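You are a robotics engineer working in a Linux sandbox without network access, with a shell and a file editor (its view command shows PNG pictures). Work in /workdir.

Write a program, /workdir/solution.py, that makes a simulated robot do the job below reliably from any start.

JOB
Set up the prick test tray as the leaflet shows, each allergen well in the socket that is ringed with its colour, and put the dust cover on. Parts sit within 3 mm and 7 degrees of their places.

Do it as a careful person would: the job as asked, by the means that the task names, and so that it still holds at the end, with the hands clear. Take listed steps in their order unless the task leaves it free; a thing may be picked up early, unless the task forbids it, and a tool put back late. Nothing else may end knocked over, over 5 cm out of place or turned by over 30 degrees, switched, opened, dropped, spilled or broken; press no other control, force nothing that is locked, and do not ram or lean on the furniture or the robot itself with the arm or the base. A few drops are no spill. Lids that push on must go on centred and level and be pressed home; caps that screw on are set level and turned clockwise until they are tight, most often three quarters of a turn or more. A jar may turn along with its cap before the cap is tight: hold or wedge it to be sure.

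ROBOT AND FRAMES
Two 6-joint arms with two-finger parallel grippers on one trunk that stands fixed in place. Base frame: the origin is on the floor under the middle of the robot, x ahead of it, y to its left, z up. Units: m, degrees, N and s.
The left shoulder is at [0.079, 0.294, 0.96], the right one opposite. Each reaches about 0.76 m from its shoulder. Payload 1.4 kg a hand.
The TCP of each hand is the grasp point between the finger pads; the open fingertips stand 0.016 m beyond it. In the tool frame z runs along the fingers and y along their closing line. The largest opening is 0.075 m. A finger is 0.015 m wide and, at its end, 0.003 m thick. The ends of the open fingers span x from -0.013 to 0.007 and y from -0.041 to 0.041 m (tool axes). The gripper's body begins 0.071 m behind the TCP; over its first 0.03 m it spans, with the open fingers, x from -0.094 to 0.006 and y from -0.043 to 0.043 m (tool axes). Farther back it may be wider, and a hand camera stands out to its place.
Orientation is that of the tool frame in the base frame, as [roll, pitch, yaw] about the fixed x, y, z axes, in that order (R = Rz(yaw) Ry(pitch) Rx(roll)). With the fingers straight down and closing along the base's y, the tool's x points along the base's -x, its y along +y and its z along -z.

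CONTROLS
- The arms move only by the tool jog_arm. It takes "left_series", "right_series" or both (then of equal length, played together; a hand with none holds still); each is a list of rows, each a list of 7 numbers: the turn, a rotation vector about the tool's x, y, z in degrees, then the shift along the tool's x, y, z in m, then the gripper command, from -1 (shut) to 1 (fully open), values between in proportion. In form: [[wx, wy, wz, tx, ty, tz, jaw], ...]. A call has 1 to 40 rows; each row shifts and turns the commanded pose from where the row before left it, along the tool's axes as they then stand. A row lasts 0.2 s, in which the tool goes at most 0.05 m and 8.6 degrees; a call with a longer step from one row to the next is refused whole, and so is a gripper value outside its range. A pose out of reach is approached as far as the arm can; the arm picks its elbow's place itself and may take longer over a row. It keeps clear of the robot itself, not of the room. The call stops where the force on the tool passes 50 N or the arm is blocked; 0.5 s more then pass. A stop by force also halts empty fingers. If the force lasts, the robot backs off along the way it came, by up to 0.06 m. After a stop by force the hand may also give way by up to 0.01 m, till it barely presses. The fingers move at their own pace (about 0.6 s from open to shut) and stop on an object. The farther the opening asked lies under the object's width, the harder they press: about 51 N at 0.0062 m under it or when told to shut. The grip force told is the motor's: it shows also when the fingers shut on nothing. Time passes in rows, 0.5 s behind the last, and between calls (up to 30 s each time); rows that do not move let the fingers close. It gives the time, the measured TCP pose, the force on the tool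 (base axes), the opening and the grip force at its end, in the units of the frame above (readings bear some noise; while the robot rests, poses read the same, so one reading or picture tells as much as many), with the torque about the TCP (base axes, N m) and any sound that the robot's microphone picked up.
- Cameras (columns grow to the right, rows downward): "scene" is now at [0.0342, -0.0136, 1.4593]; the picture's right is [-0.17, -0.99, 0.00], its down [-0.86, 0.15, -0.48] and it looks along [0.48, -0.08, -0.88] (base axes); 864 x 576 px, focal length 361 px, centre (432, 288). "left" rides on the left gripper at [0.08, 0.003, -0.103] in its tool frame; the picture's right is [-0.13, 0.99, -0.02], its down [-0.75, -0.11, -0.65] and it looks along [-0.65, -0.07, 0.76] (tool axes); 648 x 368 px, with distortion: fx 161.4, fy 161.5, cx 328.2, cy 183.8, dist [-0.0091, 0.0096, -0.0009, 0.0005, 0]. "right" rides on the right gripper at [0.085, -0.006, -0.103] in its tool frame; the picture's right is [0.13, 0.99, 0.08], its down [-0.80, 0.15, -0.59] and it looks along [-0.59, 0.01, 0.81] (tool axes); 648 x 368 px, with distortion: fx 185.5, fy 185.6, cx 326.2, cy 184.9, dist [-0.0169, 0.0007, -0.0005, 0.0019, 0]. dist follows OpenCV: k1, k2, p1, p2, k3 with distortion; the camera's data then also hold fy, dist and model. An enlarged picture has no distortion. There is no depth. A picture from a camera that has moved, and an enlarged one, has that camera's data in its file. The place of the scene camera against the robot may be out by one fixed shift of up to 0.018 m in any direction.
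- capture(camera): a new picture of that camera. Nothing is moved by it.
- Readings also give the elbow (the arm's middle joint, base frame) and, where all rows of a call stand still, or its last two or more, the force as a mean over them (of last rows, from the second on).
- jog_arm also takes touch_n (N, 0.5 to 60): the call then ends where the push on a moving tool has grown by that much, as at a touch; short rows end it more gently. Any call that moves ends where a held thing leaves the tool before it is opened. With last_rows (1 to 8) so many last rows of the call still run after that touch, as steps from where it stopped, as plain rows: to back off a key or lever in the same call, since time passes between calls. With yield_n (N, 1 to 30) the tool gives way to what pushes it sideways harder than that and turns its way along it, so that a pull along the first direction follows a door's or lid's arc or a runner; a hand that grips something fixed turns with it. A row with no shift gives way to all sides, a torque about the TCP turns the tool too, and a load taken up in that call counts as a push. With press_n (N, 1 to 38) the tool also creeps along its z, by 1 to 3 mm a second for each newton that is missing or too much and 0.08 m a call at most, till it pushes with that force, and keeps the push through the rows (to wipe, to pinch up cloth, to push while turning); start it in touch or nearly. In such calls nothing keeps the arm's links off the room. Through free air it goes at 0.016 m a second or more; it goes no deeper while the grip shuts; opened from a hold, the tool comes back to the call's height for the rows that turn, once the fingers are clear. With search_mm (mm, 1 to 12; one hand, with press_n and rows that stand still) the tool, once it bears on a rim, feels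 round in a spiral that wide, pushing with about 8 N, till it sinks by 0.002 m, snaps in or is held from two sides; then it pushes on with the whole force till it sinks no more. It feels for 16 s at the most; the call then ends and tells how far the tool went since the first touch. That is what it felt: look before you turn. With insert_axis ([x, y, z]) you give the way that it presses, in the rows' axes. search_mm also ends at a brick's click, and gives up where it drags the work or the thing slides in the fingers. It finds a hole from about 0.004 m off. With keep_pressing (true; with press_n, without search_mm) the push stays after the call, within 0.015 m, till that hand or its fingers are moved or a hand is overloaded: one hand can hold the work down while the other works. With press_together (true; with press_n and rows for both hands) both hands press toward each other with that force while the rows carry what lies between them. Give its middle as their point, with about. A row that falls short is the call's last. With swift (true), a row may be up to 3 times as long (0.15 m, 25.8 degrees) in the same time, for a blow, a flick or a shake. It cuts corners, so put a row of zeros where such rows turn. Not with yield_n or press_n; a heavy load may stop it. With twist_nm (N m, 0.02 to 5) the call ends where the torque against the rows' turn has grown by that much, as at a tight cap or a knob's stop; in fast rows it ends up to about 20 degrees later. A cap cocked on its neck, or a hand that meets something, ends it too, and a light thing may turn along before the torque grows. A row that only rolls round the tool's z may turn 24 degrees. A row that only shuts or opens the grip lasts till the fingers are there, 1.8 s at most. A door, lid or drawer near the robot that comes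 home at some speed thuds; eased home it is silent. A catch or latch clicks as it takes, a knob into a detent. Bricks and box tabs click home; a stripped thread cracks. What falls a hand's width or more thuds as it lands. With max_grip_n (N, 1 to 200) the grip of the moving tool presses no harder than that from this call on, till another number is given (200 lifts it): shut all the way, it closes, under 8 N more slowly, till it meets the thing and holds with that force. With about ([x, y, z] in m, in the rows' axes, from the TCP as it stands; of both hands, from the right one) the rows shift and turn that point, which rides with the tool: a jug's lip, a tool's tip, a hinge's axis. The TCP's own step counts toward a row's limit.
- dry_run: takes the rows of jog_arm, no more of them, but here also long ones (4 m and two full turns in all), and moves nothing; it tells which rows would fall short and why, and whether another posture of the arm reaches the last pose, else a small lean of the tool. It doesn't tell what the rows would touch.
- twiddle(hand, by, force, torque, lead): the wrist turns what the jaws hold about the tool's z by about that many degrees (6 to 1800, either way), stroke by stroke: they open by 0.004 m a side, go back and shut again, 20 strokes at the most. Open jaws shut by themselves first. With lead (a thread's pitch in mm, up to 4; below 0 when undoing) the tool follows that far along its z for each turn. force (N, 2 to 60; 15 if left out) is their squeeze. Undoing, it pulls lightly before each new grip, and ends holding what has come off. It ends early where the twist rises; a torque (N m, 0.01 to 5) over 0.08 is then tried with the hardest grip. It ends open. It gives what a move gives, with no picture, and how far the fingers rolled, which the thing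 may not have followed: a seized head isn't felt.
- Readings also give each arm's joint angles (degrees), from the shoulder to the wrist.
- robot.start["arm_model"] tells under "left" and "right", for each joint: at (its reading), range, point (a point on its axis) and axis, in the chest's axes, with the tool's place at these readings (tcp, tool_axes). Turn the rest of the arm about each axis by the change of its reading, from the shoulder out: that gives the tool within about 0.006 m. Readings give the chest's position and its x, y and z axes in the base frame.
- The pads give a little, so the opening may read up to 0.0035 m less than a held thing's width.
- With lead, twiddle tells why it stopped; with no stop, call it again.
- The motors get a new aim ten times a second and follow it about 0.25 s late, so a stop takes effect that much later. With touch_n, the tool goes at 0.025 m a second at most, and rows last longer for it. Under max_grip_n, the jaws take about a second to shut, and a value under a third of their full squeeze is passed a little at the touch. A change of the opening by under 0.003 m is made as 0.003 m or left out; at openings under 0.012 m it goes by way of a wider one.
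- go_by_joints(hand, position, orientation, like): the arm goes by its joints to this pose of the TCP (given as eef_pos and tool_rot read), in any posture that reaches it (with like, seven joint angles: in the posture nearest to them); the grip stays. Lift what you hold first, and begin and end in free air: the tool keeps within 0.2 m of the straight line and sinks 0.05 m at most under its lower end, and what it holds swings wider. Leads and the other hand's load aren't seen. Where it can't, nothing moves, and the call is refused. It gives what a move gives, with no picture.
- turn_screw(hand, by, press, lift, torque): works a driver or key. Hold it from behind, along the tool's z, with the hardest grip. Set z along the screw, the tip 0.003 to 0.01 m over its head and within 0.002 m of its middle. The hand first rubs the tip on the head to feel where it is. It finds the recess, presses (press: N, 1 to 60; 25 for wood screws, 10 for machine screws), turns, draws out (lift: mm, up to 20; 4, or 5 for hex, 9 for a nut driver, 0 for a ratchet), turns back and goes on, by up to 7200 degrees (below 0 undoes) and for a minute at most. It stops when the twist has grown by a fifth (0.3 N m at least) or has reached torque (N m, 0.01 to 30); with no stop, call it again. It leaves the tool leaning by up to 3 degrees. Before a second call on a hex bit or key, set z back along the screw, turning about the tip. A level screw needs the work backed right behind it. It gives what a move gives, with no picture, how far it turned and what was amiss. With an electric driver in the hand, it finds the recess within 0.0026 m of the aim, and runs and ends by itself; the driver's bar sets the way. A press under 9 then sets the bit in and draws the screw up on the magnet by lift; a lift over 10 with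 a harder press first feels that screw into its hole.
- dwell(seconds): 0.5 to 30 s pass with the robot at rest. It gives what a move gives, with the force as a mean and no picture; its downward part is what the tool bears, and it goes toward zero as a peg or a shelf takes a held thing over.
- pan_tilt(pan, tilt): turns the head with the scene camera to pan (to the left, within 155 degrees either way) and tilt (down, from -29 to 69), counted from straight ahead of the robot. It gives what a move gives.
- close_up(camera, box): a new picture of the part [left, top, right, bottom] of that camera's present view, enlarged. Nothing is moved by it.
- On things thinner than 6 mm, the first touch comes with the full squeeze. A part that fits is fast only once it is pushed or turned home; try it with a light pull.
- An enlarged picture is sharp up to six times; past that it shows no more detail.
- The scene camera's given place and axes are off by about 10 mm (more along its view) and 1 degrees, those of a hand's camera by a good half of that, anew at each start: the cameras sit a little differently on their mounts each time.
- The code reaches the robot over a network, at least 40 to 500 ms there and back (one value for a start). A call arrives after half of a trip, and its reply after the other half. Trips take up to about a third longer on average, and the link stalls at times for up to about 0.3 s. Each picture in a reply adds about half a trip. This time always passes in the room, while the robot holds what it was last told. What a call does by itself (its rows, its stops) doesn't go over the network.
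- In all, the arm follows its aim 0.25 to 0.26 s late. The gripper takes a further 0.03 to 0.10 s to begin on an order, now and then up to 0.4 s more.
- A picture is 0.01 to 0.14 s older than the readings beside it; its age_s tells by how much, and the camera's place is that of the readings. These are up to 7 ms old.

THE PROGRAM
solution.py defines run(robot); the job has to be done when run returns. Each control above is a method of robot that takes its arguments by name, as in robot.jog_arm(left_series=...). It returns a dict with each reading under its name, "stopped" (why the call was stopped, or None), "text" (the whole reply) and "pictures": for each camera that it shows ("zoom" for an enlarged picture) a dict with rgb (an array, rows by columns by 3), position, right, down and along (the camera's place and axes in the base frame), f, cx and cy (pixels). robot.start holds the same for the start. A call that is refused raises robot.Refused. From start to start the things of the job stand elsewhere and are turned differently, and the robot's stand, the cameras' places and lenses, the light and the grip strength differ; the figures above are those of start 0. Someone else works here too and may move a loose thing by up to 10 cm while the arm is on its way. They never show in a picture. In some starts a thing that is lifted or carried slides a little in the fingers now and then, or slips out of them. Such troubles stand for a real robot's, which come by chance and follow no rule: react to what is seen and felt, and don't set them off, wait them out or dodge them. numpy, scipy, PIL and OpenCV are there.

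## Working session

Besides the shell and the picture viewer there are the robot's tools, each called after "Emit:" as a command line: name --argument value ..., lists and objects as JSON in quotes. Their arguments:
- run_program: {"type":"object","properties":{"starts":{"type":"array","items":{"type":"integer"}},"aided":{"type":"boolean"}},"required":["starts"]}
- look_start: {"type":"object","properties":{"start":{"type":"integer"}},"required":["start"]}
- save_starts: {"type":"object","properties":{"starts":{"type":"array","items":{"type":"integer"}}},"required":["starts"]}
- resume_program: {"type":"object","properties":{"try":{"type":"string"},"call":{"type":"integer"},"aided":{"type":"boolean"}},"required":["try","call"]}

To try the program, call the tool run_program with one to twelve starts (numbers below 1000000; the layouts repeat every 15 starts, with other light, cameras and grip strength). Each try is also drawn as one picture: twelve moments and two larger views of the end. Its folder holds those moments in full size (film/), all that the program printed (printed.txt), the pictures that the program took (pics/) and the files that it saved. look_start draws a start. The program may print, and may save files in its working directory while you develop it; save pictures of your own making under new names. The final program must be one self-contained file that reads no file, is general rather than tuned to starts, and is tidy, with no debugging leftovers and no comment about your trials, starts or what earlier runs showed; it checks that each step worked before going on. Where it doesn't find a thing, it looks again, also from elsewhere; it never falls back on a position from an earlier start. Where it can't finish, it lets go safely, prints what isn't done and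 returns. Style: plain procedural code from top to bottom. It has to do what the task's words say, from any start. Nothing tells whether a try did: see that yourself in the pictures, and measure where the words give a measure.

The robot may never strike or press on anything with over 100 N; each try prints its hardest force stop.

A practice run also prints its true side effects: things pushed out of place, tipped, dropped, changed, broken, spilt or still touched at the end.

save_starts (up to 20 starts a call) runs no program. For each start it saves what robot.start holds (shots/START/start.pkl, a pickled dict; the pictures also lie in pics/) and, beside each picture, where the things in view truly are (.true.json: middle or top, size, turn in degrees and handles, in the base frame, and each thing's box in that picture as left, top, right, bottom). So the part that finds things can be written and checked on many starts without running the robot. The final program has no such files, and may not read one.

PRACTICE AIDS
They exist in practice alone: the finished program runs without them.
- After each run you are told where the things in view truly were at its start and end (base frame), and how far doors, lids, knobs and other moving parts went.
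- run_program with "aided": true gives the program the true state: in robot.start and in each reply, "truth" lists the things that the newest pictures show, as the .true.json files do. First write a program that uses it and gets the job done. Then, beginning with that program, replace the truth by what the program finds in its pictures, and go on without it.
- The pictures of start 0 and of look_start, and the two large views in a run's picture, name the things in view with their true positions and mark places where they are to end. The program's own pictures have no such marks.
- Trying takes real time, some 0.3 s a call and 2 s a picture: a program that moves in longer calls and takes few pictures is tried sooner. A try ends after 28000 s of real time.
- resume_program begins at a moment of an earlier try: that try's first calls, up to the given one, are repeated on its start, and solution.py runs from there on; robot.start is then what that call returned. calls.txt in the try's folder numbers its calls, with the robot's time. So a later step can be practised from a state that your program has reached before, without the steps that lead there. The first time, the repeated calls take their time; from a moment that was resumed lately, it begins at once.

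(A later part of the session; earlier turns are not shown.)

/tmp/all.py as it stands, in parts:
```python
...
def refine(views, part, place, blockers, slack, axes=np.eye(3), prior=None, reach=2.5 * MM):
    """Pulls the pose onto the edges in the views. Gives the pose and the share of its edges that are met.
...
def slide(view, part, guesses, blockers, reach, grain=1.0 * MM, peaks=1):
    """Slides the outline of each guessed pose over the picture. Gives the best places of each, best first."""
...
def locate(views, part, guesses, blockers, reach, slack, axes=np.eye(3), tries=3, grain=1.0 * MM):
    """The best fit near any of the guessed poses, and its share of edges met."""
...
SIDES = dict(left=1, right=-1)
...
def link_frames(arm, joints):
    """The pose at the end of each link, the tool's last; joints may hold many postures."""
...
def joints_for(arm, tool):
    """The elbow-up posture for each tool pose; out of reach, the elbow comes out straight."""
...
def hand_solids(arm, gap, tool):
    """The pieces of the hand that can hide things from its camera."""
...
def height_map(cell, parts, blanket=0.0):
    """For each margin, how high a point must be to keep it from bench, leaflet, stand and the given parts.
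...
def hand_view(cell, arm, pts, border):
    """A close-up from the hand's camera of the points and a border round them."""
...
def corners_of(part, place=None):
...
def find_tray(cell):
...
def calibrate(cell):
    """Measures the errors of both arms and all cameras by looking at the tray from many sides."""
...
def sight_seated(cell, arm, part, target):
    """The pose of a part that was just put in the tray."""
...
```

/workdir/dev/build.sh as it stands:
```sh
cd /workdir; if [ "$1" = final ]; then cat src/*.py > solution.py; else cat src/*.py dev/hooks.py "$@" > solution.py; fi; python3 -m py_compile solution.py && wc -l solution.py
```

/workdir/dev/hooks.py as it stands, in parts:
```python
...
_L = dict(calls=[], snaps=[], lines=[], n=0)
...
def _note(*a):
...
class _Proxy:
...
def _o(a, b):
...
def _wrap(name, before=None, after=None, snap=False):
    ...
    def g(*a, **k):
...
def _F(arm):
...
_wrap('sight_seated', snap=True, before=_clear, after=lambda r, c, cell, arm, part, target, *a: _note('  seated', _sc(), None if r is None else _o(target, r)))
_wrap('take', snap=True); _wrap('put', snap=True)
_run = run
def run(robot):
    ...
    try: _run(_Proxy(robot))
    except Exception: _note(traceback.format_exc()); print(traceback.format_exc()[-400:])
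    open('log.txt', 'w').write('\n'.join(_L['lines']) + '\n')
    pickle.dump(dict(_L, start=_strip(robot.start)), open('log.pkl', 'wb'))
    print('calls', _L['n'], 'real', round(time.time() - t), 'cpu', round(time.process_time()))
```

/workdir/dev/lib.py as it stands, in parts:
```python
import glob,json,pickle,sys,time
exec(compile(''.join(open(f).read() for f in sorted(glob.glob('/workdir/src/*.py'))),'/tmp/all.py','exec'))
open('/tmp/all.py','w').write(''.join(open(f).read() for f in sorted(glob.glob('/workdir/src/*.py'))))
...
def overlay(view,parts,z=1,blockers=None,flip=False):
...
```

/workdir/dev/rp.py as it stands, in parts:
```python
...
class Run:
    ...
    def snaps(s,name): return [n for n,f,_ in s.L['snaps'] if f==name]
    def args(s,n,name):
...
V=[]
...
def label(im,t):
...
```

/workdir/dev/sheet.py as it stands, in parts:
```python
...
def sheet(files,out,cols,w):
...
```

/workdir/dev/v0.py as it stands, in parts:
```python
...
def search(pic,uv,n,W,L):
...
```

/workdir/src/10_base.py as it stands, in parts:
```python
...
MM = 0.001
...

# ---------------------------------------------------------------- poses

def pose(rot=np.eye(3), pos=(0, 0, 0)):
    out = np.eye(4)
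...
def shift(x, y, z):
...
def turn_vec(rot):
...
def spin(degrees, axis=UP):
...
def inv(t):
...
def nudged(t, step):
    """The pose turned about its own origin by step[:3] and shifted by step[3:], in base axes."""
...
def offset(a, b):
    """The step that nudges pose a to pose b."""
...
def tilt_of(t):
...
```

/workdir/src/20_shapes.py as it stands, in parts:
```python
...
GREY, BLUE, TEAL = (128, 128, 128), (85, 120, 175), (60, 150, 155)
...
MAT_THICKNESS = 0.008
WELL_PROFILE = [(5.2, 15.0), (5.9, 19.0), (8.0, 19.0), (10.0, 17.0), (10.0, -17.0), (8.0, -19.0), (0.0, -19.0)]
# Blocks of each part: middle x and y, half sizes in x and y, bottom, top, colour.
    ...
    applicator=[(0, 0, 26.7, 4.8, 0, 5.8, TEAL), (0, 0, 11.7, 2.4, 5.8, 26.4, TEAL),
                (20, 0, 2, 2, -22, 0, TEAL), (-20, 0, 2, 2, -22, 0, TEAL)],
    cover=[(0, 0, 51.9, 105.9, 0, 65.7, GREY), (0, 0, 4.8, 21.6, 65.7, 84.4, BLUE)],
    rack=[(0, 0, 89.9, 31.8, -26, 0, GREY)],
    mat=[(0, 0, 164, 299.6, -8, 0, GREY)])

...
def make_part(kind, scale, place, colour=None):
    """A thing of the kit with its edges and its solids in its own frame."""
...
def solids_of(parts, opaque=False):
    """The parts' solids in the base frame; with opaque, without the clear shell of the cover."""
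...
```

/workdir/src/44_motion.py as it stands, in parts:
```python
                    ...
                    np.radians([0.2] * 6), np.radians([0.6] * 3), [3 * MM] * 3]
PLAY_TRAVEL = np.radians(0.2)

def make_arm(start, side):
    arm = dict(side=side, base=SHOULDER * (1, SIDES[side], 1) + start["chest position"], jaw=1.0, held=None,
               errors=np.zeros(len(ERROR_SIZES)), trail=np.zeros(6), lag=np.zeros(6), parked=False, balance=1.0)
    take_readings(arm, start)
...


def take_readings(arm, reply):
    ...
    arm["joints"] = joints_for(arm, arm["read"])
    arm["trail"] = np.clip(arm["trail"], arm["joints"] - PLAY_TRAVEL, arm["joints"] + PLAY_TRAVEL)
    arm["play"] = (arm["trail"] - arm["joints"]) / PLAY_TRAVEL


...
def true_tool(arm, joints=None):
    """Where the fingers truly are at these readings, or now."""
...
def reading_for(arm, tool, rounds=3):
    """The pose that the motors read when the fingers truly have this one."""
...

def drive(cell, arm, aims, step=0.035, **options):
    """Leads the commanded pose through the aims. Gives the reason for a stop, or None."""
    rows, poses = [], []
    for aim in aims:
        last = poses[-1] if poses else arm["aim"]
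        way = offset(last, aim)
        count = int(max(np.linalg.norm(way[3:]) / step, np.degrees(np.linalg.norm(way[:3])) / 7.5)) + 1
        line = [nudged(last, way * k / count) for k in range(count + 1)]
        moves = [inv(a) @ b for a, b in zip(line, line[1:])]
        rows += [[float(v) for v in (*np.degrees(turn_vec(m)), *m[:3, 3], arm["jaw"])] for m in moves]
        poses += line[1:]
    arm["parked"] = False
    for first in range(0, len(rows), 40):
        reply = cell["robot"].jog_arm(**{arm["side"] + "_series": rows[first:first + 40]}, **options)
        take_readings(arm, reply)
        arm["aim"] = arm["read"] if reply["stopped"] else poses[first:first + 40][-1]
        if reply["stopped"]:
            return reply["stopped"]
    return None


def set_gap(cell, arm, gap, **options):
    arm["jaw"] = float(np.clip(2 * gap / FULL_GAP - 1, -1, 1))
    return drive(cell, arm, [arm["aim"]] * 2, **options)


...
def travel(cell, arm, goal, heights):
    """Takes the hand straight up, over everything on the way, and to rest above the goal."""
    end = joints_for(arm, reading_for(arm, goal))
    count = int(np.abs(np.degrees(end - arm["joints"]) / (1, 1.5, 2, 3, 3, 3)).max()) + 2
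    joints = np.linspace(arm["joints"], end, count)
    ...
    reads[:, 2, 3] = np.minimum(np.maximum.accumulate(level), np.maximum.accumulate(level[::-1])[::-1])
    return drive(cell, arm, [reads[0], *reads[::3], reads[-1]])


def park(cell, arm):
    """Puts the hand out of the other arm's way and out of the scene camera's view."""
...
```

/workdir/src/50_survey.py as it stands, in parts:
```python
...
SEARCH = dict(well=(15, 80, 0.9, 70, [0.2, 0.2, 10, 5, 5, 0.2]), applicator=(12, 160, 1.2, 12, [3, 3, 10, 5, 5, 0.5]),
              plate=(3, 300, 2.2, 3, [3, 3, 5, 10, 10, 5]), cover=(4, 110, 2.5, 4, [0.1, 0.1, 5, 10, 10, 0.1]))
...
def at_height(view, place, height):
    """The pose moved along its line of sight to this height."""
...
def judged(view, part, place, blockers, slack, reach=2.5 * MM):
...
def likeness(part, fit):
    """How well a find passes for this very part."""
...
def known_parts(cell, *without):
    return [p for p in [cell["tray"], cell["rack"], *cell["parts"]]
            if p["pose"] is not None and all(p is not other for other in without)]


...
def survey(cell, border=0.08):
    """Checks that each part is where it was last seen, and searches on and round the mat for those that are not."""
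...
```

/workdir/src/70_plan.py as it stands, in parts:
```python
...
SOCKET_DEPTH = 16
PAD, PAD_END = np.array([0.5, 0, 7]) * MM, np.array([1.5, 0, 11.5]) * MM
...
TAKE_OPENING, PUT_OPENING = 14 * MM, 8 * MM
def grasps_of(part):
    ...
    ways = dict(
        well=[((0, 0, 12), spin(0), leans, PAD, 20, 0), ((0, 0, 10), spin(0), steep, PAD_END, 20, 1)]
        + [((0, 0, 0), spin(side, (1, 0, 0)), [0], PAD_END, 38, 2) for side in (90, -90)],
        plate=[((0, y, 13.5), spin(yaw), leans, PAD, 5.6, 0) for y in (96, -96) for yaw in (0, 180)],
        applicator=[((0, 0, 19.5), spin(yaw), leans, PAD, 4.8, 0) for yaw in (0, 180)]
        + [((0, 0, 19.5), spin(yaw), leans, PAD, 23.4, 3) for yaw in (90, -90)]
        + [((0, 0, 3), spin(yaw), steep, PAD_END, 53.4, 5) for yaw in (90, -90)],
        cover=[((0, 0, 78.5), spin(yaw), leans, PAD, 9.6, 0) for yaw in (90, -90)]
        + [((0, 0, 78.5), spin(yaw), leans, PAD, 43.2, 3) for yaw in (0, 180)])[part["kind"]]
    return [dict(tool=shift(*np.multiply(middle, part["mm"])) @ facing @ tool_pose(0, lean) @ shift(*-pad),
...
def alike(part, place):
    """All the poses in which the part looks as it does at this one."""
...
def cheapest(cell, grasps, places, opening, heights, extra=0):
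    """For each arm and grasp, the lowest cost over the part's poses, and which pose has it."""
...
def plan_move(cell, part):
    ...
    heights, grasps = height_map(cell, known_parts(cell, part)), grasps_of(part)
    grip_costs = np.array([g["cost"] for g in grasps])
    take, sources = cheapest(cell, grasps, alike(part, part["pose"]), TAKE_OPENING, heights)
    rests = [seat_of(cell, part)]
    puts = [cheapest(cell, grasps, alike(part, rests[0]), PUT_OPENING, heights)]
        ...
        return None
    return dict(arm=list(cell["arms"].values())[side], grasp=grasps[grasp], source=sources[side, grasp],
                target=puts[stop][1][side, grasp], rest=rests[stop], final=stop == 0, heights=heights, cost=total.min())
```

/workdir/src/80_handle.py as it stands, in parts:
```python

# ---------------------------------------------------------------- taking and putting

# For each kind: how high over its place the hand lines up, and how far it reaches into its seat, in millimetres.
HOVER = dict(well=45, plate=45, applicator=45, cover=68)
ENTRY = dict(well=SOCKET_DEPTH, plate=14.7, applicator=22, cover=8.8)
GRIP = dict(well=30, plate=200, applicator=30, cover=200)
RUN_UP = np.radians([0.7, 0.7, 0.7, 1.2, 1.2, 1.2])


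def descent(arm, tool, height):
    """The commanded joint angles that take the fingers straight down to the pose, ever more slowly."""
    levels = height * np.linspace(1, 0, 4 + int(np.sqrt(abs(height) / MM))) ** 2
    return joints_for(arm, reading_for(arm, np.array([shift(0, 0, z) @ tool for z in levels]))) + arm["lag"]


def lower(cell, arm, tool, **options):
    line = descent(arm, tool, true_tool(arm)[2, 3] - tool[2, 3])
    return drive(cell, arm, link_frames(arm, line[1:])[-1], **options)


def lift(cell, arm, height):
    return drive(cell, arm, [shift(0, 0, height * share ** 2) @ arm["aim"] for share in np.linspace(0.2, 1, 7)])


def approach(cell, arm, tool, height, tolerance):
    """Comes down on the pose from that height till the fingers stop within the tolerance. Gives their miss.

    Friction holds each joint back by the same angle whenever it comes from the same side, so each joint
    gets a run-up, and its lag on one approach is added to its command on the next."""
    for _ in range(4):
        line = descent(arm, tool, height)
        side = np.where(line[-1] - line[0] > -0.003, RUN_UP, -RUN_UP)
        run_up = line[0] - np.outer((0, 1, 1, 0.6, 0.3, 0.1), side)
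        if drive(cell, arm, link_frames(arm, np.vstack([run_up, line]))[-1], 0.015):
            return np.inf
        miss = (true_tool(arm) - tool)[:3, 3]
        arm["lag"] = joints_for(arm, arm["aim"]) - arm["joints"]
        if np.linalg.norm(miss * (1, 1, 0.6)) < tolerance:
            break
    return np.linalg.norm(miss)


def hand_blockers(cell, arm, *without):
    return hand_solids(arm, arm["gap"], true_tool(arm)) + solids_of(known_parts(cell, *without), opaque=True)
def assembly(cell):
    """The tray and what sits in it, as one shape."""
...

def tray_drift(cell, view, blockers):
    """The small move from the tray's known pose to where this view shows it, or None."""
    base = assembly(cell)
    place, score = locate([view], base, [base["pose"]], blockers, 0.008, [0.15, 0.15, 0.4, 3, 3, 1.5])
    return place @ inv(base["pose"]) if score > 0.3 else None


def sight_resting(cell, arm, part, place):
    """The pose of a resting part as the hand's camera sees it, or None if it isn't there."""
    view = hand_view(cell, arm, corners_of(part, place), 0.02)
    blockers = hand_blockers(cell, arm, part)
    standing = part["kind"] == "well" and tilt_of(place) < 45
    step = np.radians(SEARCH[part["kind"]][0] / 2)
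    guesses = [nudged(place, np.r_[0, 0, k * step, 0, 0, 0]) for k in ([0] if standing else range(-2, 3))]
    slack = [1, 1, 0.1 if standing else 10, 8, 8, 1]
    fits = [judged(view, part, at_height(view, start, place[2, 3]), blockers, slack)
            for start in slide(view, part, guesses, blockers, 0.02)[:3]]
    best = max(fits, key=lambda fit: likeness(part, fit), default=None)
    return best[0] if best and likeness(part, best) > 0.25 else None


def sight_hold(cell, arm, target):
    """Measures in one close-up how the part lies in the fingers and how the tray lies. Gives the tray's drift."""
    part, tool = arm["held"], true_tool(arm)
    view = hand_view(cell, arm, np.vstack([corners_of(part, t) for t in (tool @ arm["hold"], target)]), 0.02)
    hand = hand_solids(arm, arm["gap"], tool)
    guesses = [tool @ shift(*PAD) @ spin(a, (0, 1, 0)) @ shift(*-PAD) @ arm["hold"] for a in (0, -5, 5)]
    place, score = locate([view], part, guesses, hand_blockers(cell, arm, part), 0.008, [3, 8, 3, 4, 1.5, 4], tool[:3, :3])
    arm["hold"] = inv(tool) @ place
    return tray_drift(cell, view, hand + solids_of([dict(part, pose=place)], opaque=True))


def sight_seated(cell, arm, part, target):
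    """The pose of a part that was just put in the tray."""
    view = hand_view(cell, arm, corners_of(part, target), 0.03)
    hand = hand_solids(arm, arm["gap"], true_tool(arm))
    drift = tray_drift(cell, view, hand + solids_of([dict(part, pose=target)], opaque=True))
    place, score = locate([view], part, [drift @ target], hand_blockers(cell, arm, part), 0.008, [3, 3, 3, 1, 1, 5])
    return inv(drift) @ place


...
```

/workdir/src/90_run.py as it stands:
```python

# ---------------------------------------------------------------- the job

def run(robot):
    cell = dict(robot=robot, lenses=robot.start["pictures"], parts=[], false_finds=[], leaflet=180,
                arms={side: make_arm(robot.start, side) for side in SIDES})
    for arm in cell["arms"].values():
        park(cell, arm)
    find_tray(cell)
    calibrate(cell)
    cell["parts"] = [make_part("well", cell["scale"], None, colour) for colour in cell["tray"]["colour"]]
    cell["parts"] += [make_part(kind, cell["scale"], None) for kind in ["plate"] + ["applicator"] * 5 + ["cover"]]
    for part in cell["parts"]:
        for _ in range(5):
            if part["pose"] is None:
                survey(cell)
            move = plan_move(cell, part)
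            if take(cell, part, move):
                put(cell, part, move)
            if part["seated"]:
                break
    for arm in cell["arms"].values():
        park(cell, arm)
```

```bash
cd /workdir && python3 - <<'EOF'
def sub(p,*pairs):
    p='/workdir/src/'+p;s=open(p).read()
    for a,b in zip(pairs[::2],pairs[1::2]):
        assert s.count(a)==1,(p,a,s.count(a));s=s.replace(a,b)
    open(p,'w').write(s)
open('/workdir/dev/ed.py','w').write('''def sub(p,*pairs):
    p='/workdir/'+(p if '/' in p else 'src/'+p);s=open(p).read()
    for a,b in zip(pairs[::2],pairs[1::2]):
        assert s.count(a)==1,(p,a,s.count(a));s=s.replace(a,b)
    open(p,'w').write(s)
def setdef(p,name,text):
    import re
    p='/workdir/src/'+p;s=open(p).read();m=re.search(r'^def %s\\(.*?(?=\\n\\n\\n|\\n*\\Z)'%name,s,re.S|re.M);assert m,name
    s=s[:m.start()]+text.strip('\\n')+s[m.end():];open(p,'w').write(re.sub(r'\\n{4,}','\\n\\n\\n',s))
''')
sub('20_shapes.py','(10.0, -17.0), (8.0, -19.0)','(10.0, -17.4), (8.3, -19.0)')
EOF
cd dev; python3 f3.py | tail -10
cat > g5.py <<'EOF'
from rp import *
R=Run('013_start3');ims=[]
for n in R.snaps('sight_seated')[10:]:
    a=R.args(n,'sight_seated');V.clear();r=lib.sight_seated(*a);ims.append(label(overlay(V[0],[],1),n))
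    print(n,[(t['name'][:5],t['size'],t['foot_top_z'],t['tilt']) for t in R.calls[n][2]['truth'] if t['name'][0]!='a'][:4],[t['foot_top_z'] for t in R.calls[n][2]['truth'] if t['name'][0]=='a'][:1])
sheet([ims[0],ims[1],ims[-2],ims[-1]],'/tmp/a.png',2,648)
EOF
python3 g5.py
```

```text
red [-0.01  0.37  1.18 -0.34] [0.29 0.34 1.32 0.48]
brown [-0.16  0.25  0.77 -0.59] [0.41 0.3  0.69 0.42]
green [-0.03  0.27  0.5  -0.34] [0.45 0.32 0.76 0.69]
orange [-0.09  0.15  0.14 -0.37] [0.42 0.38 0.79 0.28]
black [ 0.17 -0.42  0.3  -0.42] [0.37 0.59 0.73 0.42]
white [ 0.41 -0.07  1.44 -0.41] [0.41 0.27 0.35 0.3 ]
blue [ 0.21 -0.01  0.78 -0.44] [0.5  0.14 0.52 0.23]
yellow [-0.11 -0.14  2.22 -0.13] [0.25 0.38 1.37 0.36]
pink [ 0.04 -0.4   2.16 -0.21] [0.25 0.32 1.43 0.24]
purple [ 0.03 -0.31  0.73 -0.2 ] [0.83 0.39 0.83 0.66]
392 [('guide', [0.186, 0.079, 0.026], [0.766, 0.792], 0), ('twin ', [0.009, 0.051, 0.046], [0.742, 0.788], 0), ('twin ', [0.009, 0.051, 0.046], [0.742, 0.788], 0), ('twin ', [0.009, 0.051, 0.046], [0.742, 0.788], 0)] [[0.744, 0.779]]
486 [('guide', [0.186, 0.079, 0.026], [0.766, 0.792], 0), ('twin ', [0.009, 0.051, 0.046], [0.742, 0.788], 0), ('twin ', [0.009, 0.051, 0.046], [0.742, 0.788], 0), ('twin ', [0.009, 0.051, 0.046], [0.758, 0.804], 0)] [[0.744, 0.779]]
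520 [('guide', [0.186, 0.079, 0.026], [0.766, 0.792], 0), ('twin ', [0.009, 0.051, 0.046], [0.742, 0.788], 0), ('twin ', [0.009, 0.051, 0.046], [0.742, 0.788], 0), ('twin ', [0.009, 0.051, 0.046], [0.758, 0.804], 0)] [[0.744, 0.779]]
578 [('guide', [0.186, 0.079, 0.026], [0.766, 0.792], 0), ('twin ', [0.009, 0.051, 0.046], [0.742, 0.788], 0), ('twin ', [0.009, 0.051, 0.046], [0.759, 0.812], 9), ('twin ', [0.009, 0.051, 0.046], [0.758, 0.804], 0)] [[0.744, 0.779]]
600 [('guide', [0.186, 0.079, 0.026], [0.766, 0.792], 0), ('twin ', [0.009, 0.051, 0.046], [0.742, 0.788], 0), ('twin ', [0.009, 0.051, 0.046], [0.758, 0.812], 9), ('twin ', [0.009, 0.051, 0.046], [0.758, 0.804], 0)] [[0.744, 0.779]]
635 [('guide', [0.186, 0.079, 0.026], [0.766, 0.792], 0), ('twin ', [0.009, 0.051, 0.046], [0.742, 0.788], 0), ('twin ', [0.009, 0.051, 0.046], [0.758, 0.812], 9), ('twin ', [0.009, 0.051, 0.046], [0.758, 0.804], 0)] [[0.744, 0.779]]
```

View /tmp/a.png

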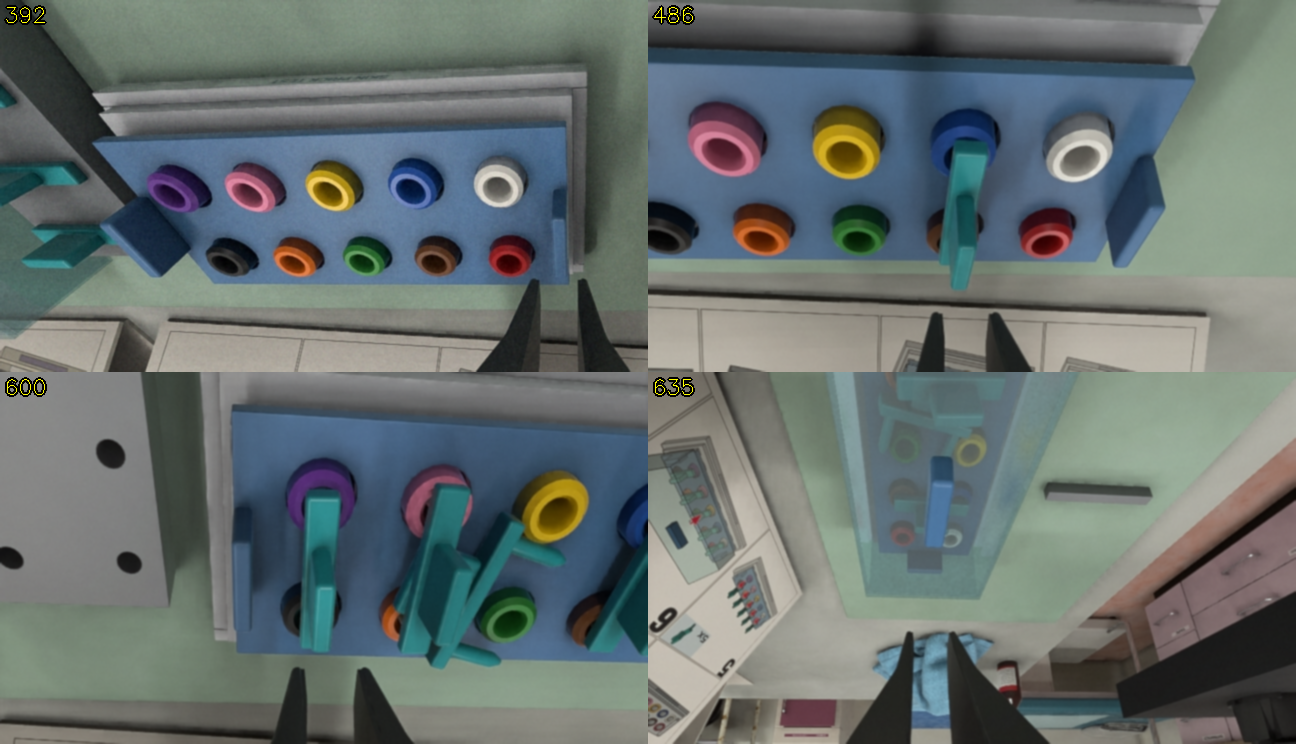

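```bash
cd /workdir/dev && python3 - <<'EOF'
from ed import *
sub('20_shapes.py','(20, 0, 2, 2, -22, 0, TEAL), (-20, 0, 2, 2, -22, 0, TEAL)','(20, 0, 2.6, 2.6, -21, 0, TEAL), (-20, 0, 2.6, 2.6, -21, 0, TEAL)',
 '(0, 0, 4.8, 21.6, 65.7, 84.4, BLUE)','(0, 0, 5.4, 21.6, 65.7, 84.4, BLUE)',
 "    mat=[(0, 0, 164","    spacers=[(0, 0, 42, 75, -18, -6, GREY)],\n    mat=[(0, 0, 164")
sub('10_base.py','''

# ---------------------------------------------------------------- poses''','''

class Mishap(Exception):
    """A step did not work, and the part has to be handled anew."""


# ---------------------------------------------------------------- poses''')
sub('44_motion.py','PLAY_TRAVEL = np.radians(0.2)','PLAY_TRAVEL = np.radians(0.3)',
 'trail=np.zeros(6), lag=np.zeros(6)','play=np.zeros(6), lag=np.zeros(6)',
 '''    arm["trail"] = np.clip(arm["trail"], arm["joints"] - PLAY_TRAVEL, arm["joints"] + PLAY_TRAVEL)
    arm["play"] = (arm["trail"] - arm["joints"]) / PLAY_TRAVEL
''','',
 '''    end = joints_for(arm, reading_for(arm, goal))
''','''    arm.update(aim=arm["read"], lag=np.zeros(6))
    end = joints_for(arm, reading_for(arm, goal))
''','    return drive(cell, arm, [reads[0]','    drive(cell, arm, [reads[0]','    return drive(cell, arm, [arm["aim"]] * 2','    drive(cell, arm, [arm["aim"]] * 2')
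setdef('44_motion.py','drive','''
def drive(cell, arm, aims, step=0.035, **options):
    """Leads the commanded pose through the aims, and checks that nothing stopped the hand or left it."""
    rows = []
    for aim in aims:
        way = offset(arm["aim"], aim)
        count = int(max(np.linalg.norm(way[3:]) / step, np.degrees(np.linalg.norm(way[:3])) / 7.5)) + 1
        line = [nudged(arm["aim"], way * k / count) for k in range(count + 1)]
        moves = [inv(a) @ b for a, b in zip(line, line[1:])]
        rows += [[float(v) for v in (*np.degrees(turn_vec(m)), *m[:3, 3], arm["jaw"])] for m in moves]
        turned = joints_for(arm, aim) - joints_for(arm, arm["aim"])
        arm.update(aim=aim, play=np.clip(arm["play"] - turned / PLAY_TRAVEL, -1, 1), parked=False)
    for first in range(0, len(rows), 40):
        reply = cell["robot"].jog_arm(**{arm["side"] + "_series": rows[first:first + 40]}, **options)
        take_readings(arm, reply)
        dropped = arm["held"] and arm["gap"] < arm["width"] / 2
        if dropped or reply["stopped"] or "press_n" in options:
            arm.update(aim=arm["read"], lag=np.zeros(6))
        if dropped:
            arm["held"] = None
            raise Mishap("it slipped out of the fingers")
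        if reply["stopped"] and "press_n" not in options:
            raise Mishap(f"the hand was stopped: {reply['stopped']}")
''')
sub('70_plan.py','((0, 0, 12), spin(0), leans','((0, 0, 14.5), spin(0), leans','((0, y, 13.5), spin(yaw), leans, PAD, 5.6, 0)','((0, y, 15), spin(yaw), leans, PAD, 6, 0)',
'((0, 0, 19.5), spin(yaw), leans, PAD, 4.8, 0) for yaw in (0, 180)','((0, 0, 22), spin(yaw), leans, PAD, 24, 0) for yaw in (90, -90)',
'((0, 0, 19.5), spin(yaw), leans, PAD, 23.4, 3) for yaw in (90, -90)','((0, 0, 23.5), spin(yaw), leans, PAD, 6, 4) for yaw in (0, 180)',
'((0, 0, 78.5), spin(yaw), leans, PAD, 9.6, 0) for yaw in (90, -90)','((0, 0, 81), spin(yaw), leans, PAD, 44, 0) for yaw in (0, 180)',
'((0, 0, 78.5), spin(yaw), leans, PAD, 43.2, 3) for yaw in (0, 180)','((0, 0, 81), spin(yaw), leans, PAD, 12, 4) for yaw in (90, -90)',
'PAD_END, 53.4','PAD_END, 54',
'''    grip_costs = np.array([g["cost"] for g in grasps])
    take, sources = cheapest(cell, grasps, alike(part, part["pose"]), TAKE_OPENING, heights)
''','''    arms = list(cell["arms"].values())
    grasps += [dict(tool=inv(arm["hold"]), width=arm["width"], cost=0) for arm in arms if arm["held"]]
    grip_costs = np.array([g["cost"] for g in grasps])
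    if part["pose"] is None:
        take, sources = np.full((len(arms), len(grasps)), np.inf), np.zeros((len(arms), len(grasps)))
        take[[bool(arm["held"]) for arm in arms], -1] = 0
    else:
        take, sources = cheapest(cell, grasps, alike(part, part["pose"]), TAKE_OPENING, heights)
''','arm=list(cell["arms"].values())[side]','arm=arms[side]',' heights=heights, cost',' cost')
sub('50_survey.py','[cell["tray"], cell["rack"], *cell["parts"]]','[cell["tray"], cell["rack"], *cell["obstacles"], *cell["parts"]]')
s=open('../src/80_handle.py').read();keep=s[s.index('def hand_blockers'):s.index('def tray_drift')]
open('../src/75_sight.py','w').write('''

# ---------------------------------------------------------------- looking from close by

'''+keep+'''def tray_drift(cell, view, blockers):
    """The small move from the tray's known pose to where this view shows it; none if it shows too little."""
    base = assembly(cell)
    place, score = locate([view], base, [base["pose"]], blockers, 0.008, [0.15, 0.15, 0.4, 3, 3, 1.5])
    return place @ inv(base["pose"]) if score > 0.3 else np.eye(4)


def sight_resting(cell, arm, part, place):
    """The pose of a resting part as the hand's camera sees it, or None if it isn't there."""
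    view = hand_view(cell, arm, corners_of(part, place), 0.02)
    blockers = hand_blockers(cell, arm, part)
    standing = part["kind"] == "well" and tilt_of(place) < 45
    step = np.radians(SEARCH[part["kind"]][0] / 2)
    guesses = [nudged(place, np.r_[0, 0, k * step, 0, 0, 0]) for k in ([0] if standing else range(-2, 3))]
    slack = [0.5, 0.5, 0.1 if standing else 10, 8, 8, 1]
    fits = [judged(view, part, at_height(view, start, place[2, 3]), blockers, slack)
            for start in slide(view, part, guesses, blockers, 0.02)[:3]]
    best = max(fits, key=lambda fit: likeness(part, fit), default=None)
    return best[0] if best and likeness(part, best) > 0.25 else None


def sight_hold(cell, arm, target):
    """Measures in one close-up how the part lies in the fingers and how the tray lies. Gives the tray's drift."""
    part, tool = arm["held"], true_tool(arm)
    view = hand_view(cell, arm, np.vstack([corners_of(part, t) for t in (tool @ arm["hold"], target)]), 0.02)
    blockers = hand_blockers(cell, arm, part)
    place, score = refine([view], part, tool @ arm["hold"], blockers, [1, 1.5, 1, 1, 0.7, 1], tool[:3, :3])
    guesses = [tool @ shift(*PAD) @ spin(a, (0, 1, 0)) @ shift(*-PAD) @ arm["hold"] for a in range(-24, 25, 4)]
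    slid, rival = locate([view], part, guesses, blockers, 0.012, [3, 8, 3, 4, 1.5, 4], tool[:3, :3])
    place = slid if rival > score + 0.07 else place
    arm["hold"] = inv(tool) @ place
    return tray_drift(cell, view, hand_solids(arm, arm["gap"], tool) + solids_of([dict(part, pose=place)], True))


def sight_seated(cell, arm, part, seat):
    """The pose of the part if it sits in its seat, else None."""
    view = hand_view(cell, arm, corners_of(part, seat), 0.03)
    hand = hand_solids(arm, arm["gap"], true_tool(arm))
    drift = tray_drift(cell, view, hand + solids_of([dict(part, pose=seat)], True))
    guesses = [shift(0, 0, z) @ drift @ seat for z in (0, 0.007, 0.014)]
    place, score = locate([view], part, guesses, hand_blockers(cell, arm, part), 0.008, [3, 3, 3, 1, 1, 3])
    miss = offset(drift @ seat, place)
    good = score > 0.5 and np.linalg.norm(miss[3:]) < 2.8 * MM and np.degrees(np.linalg.norm(miss[:3])) < 6
    return inv(drift) @ place if good else None
''')
open('../src/80_handle.py','w').write('''

# ---------------------------------------------------------------- taking and putting

# For each kind: how high over its place the hand lines up and how far it reaches into its seat, in millimetres.
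HOVER = dict(well=42, plate=42, applicator=45, cover=68)
ENTRY = dict(well=SOCKET_DEPTH, plate=14.7, applicator=21, cover=8.8)
GRIP = dict(well=35, plate=200, applicator=35, cover=200)
RUN_UP = np.radians([0.7, 0.7, 0.7, 1.2, 1.2, 1.2])
DEAD_BAND = np.radians([0, 0.6, 0.6, 0.9, 0, 0])


def descent(arm, tool, height):
    """The commanded joint angles that take the fingers straight down to the pose, ever more slowly."""
    levels = height * np.linspace(1, 0, 3 + int(np.sqrt(abs(height) / MM))) ** 2
    return joints_for(arm, reading_for(arm, np.array([shift(0, 0, z) @ tool for z in levels]))) + arm["lag"]


def lower(cell, arm, tool):
    """Goes straight down to the pose. Gives the height by which the fingers stay short of it."""
    drive(cell, arm, link_frames(arm, descent(arm, tool, true_tool(arm)[2, 3] - tool[2, 3])[1:])[-1])
    return true_tool(arm)[2, 3] - tool[2, 3]


def lift(cell, arm, height):
    """Goes straight up; each joint is first led across the band in which friction holds it still."""
    line = joints_for(arm, np.array([shift(0, 0, z) @ arm["aim"] for z in height * np.linspace(0, 1, 7) ** 1.5]))
    drive(cell, arm, link_frames(arm, line[1:] + np.clip(line[-1] - line[0], -DEAD_BAND, DEAD_BAND))[-1])


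def approach(cell, arm, tool, height, tolerance):
    """Comes down on the pose from that height till the fingers stop within the tolerance.

    Friction holds a joint back by about the same angle whenever it comes from the same side, so each joint
    gets a run-up, and its lag on one approach is added to its command on the next."""
    for gain in (1, 0.7, 0.6, 0.5):
        line = descent(arm, tool, height)
        side = np.where(line[-1] - line[0] > -0.003, RUN_UP, -RUN_UP)
        drive(cell, arm, link_frames(arm, np.vstack([line[0] - np.outer((0, 1, 1, 0.5, 0.15), side), line]))[-1], 0.015)
        arm["lag"] = arm["lag"] + gain * (line[-1] - arm["joints"] - arm["lag"])
        if np.linalg.norm((true_tool(arm) - tool)[:3, 3] * (1, 1, 0.45)) < tolerance:
            return


def hover_over(cell, arm, tool, height):
    travel(cell, arm, shift(0, 0, height + 0.02) @ tool, height_map(cell, known_parts(cell), 0.045))
    approach(cell, arm, shift(0, 0, height) @ tool, 0.02, np.inf)


def take(cell, part, move):
    """Looks at the part from close by and picks it up."""
    arm, grasp, hover = move["arm"], move["grasp"], HOVER[part["kind"]] * MM
    for other in cell["arms"].values():
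        if other is not arm:
            park(cell, other)
    set_gap(cell, arm, grasp["width"] + TAKE_OPENING)
    hover_over(cell, arm, move["source"] @ grasp["tool"], 0.04)
    part["pose"] = place = sight_resting(cell, arm, part, move["source"])
    if place is None or np.linalg.norm((place - move["source"])[:3, 3]) > 8 * MM:
        raise Mishap("it is not where it was")
    approach(cell, arm, place @ grasp["tool"], 0.035, 1.5 * MM)
    hold = inv(true_tool(arm)) @ place
    hold[1, 3] = inv(grasp["tool"])[1, 3]
    set_gap(cell, arm, 0, max_grip_n=GRIP[part["kind"]])
    if not -3.5 * MM < arm["gap"] - grasp["width"] < 2 * MM:
        set_gap(cell, arm, grasp["width"] + TAKE_OPENING)
        raise Mishap("the fingers did not close on it")
    arm.update(held=part, hold=hold, width=grasp["width"])
    part["pose"] = None
    lift(cell, arm, min(hover, 0.04))


def feel_for_seat(cell, arm):
    down = -true_tool(arm)[2, :3]
    drive(cell, arm, [arm["aim"]] * 5, press_n=8, search_mm=4, insert_axis=down.tolist())


def insert(cell, arm, seat, drift):
    """Lines the held part up just over its seat, lowers it, and checks that it went in."""
    part = arm["held"]
    hover, entry = HOVER[part["kind"]] * MM, ENTRY[part["kind"]] * part["mm"]
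    for tolerance in np.linspace(1.0, 2.0, 8) * MM:
        over = shift(0, 0, entry + 4 * MM) @ drift @ seat @ inv(arm["hold"])
        approach(cell, arm, over, hover - entry - 4 * MM, 1.1 * MM)
        drift = sight_hold(cell, arm, seat)
        miss = corners_of(part, true_tool(arm) @ arm["hold"]) - corners_of(part, drift @ seat)
        if np.linalg.norm(miss[:, :2], axis=1).max() > tolerance * 1.3:
            continue
        tool = drift @ seat @ inv(arm["hold"])
        if lower(cell, arm, shift(0, 0, entry - 8 * MM) @ tool) > 4 * MM and part["kind"] in ("well", "cover"):
            feel_for_seat(cell, arm)
        else:
            lower(cell, arm, shift(0, 0, -2 * MM) @ tool)
        seen = sight_hold(cell, arm, seat)
        miss = corners_of(part, true_tool(arm) @ arm["hold"]) - corners_of(part, seen @ seat)
        if miss[:, 2].max() < entry / 2:
            return
        lift(cell, arm, entry + 0.01)
    raise Mishap("it did not go into its seat")


def put(cell, part, move):
    """Carries the held part to its seat or to a stopover, lets it go and checks how it sits."""
    arm, target, hover = move["arm"], move["target"], HOVER[part["kind"]] * MM
    hover_over(cell, arm, target @ inv(arm["hold"]), hover)
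    drift = sight_hold(cell, arm, target)
    slip = offset(move["grasp"]["tool"], inv(arm["hold"]))
    if np.linalg.norm(slip[3:]) > 6 * MM or np.degrees(np.linalg.norm(slip[:3])) > 8:
        raise Mishap("it slid in the fingers")
    if move["final"]:
        insert(cell, arm, target, drift)
    else:
        lower(cell, arm, shift(0, 0, -MM) @ target @ inv(arm["hold"]))
    arm["held"] = None
    set_gap(cell, arm, arm["width"] + PUT_OPENING)
    lift(cell, arm, 0.04)
    part["pose"] = sight_seated(cell, arm, part, target) if move["final"] else move["rest"]
    part["seated"] = move["final"] and part["pose"] is not None
''')
open('../src/90_run.py','w').write('''

# ---------------------------------------------------------------- the job

def name_of(part):
    return f"{part['colour']} well" if part["kind"] == "well" else part["kind"]


def seat_part(cell, part):
    for _ in range(8):
        holding = any(arm["held"] for arm in cell["arms"].values())
        if part["pose"] is None and not holding:
            survey(cell)
            if part["pose"] is None:
                break
        move = plan_move(cell, part)
        try:
            if not holding:
                take(cell, part, move)
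            put(cell, part, move)
        except Mishap as mishap:
            print(f"{name_of(part)}: {mishap}")
            lift(cell, move["arm"], 0.04)
        if part["seated"]:
            return
    raise RuntimeError(f"the {name_of(part)} could not be seated")


def run(robot):
    cell = dict(robot=robot, lenses=robot.start["pictures"], parts=[], obstacles=[], false_finds=[], leaflet=180,
                arms={side: make_arm(robot.start, side) for side in SIDES})
    for arm in cell["arms"].values():
        park(cell, arm)
    find_tray(cell)
    calibrate(cell)
    cell["parts"] = [make_part("well", cell["scale"], None, colour) for colour in cell["tray"]["colour"]]
    cell["parts"] += [make_part(kind, cell["scale"], None) for kind in ["plate"] + ["applicator"] * 5 + ["cover"]]
    survey(cell)
    cell["obstacles"].append(make_part("spacers", cell["scale"], cell["parts"][10]["pose"]))
    for part in cell["parts"]:
        seat_part(cell, part)
    for arm in cell["arms"].values():
        park(cell, arm)
''')
sub('dev/hooks.py',"_wrap('take', snap=True)","""_wrap('feel_for_seat', before=lambda cell, arm, *a: (true_tool(arm), [r['clock'] for n, k, r in _L['calls'] if r and 'clock' in r][-1]), after=lambda r, c, cell, arm, *a: _note('  FEEL', _o(c[0], true_tool(arm)), _F(arm), 't', _L['calls'][-1][2]['clock'] - c[1], [l for l in _L['calls'][-1][2]['text'].split('\\n') if not l.startswith(('left', 'right', 'chest', 'head', 'clock'))]))
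_print = print
def print(*a): _note('PRINT', *a)
_wrap('take', snap=True)""","; print(traceback.format_exc()[-400:])","; _print(traceback.format_exc()[-200:])","    print('calls'","    _print([l[11:60] for l in _L['lines'] if 'PRINT' in l][:8], 'calls'")
EOF
sh build.sh
```

```text
1453 solution.py
```

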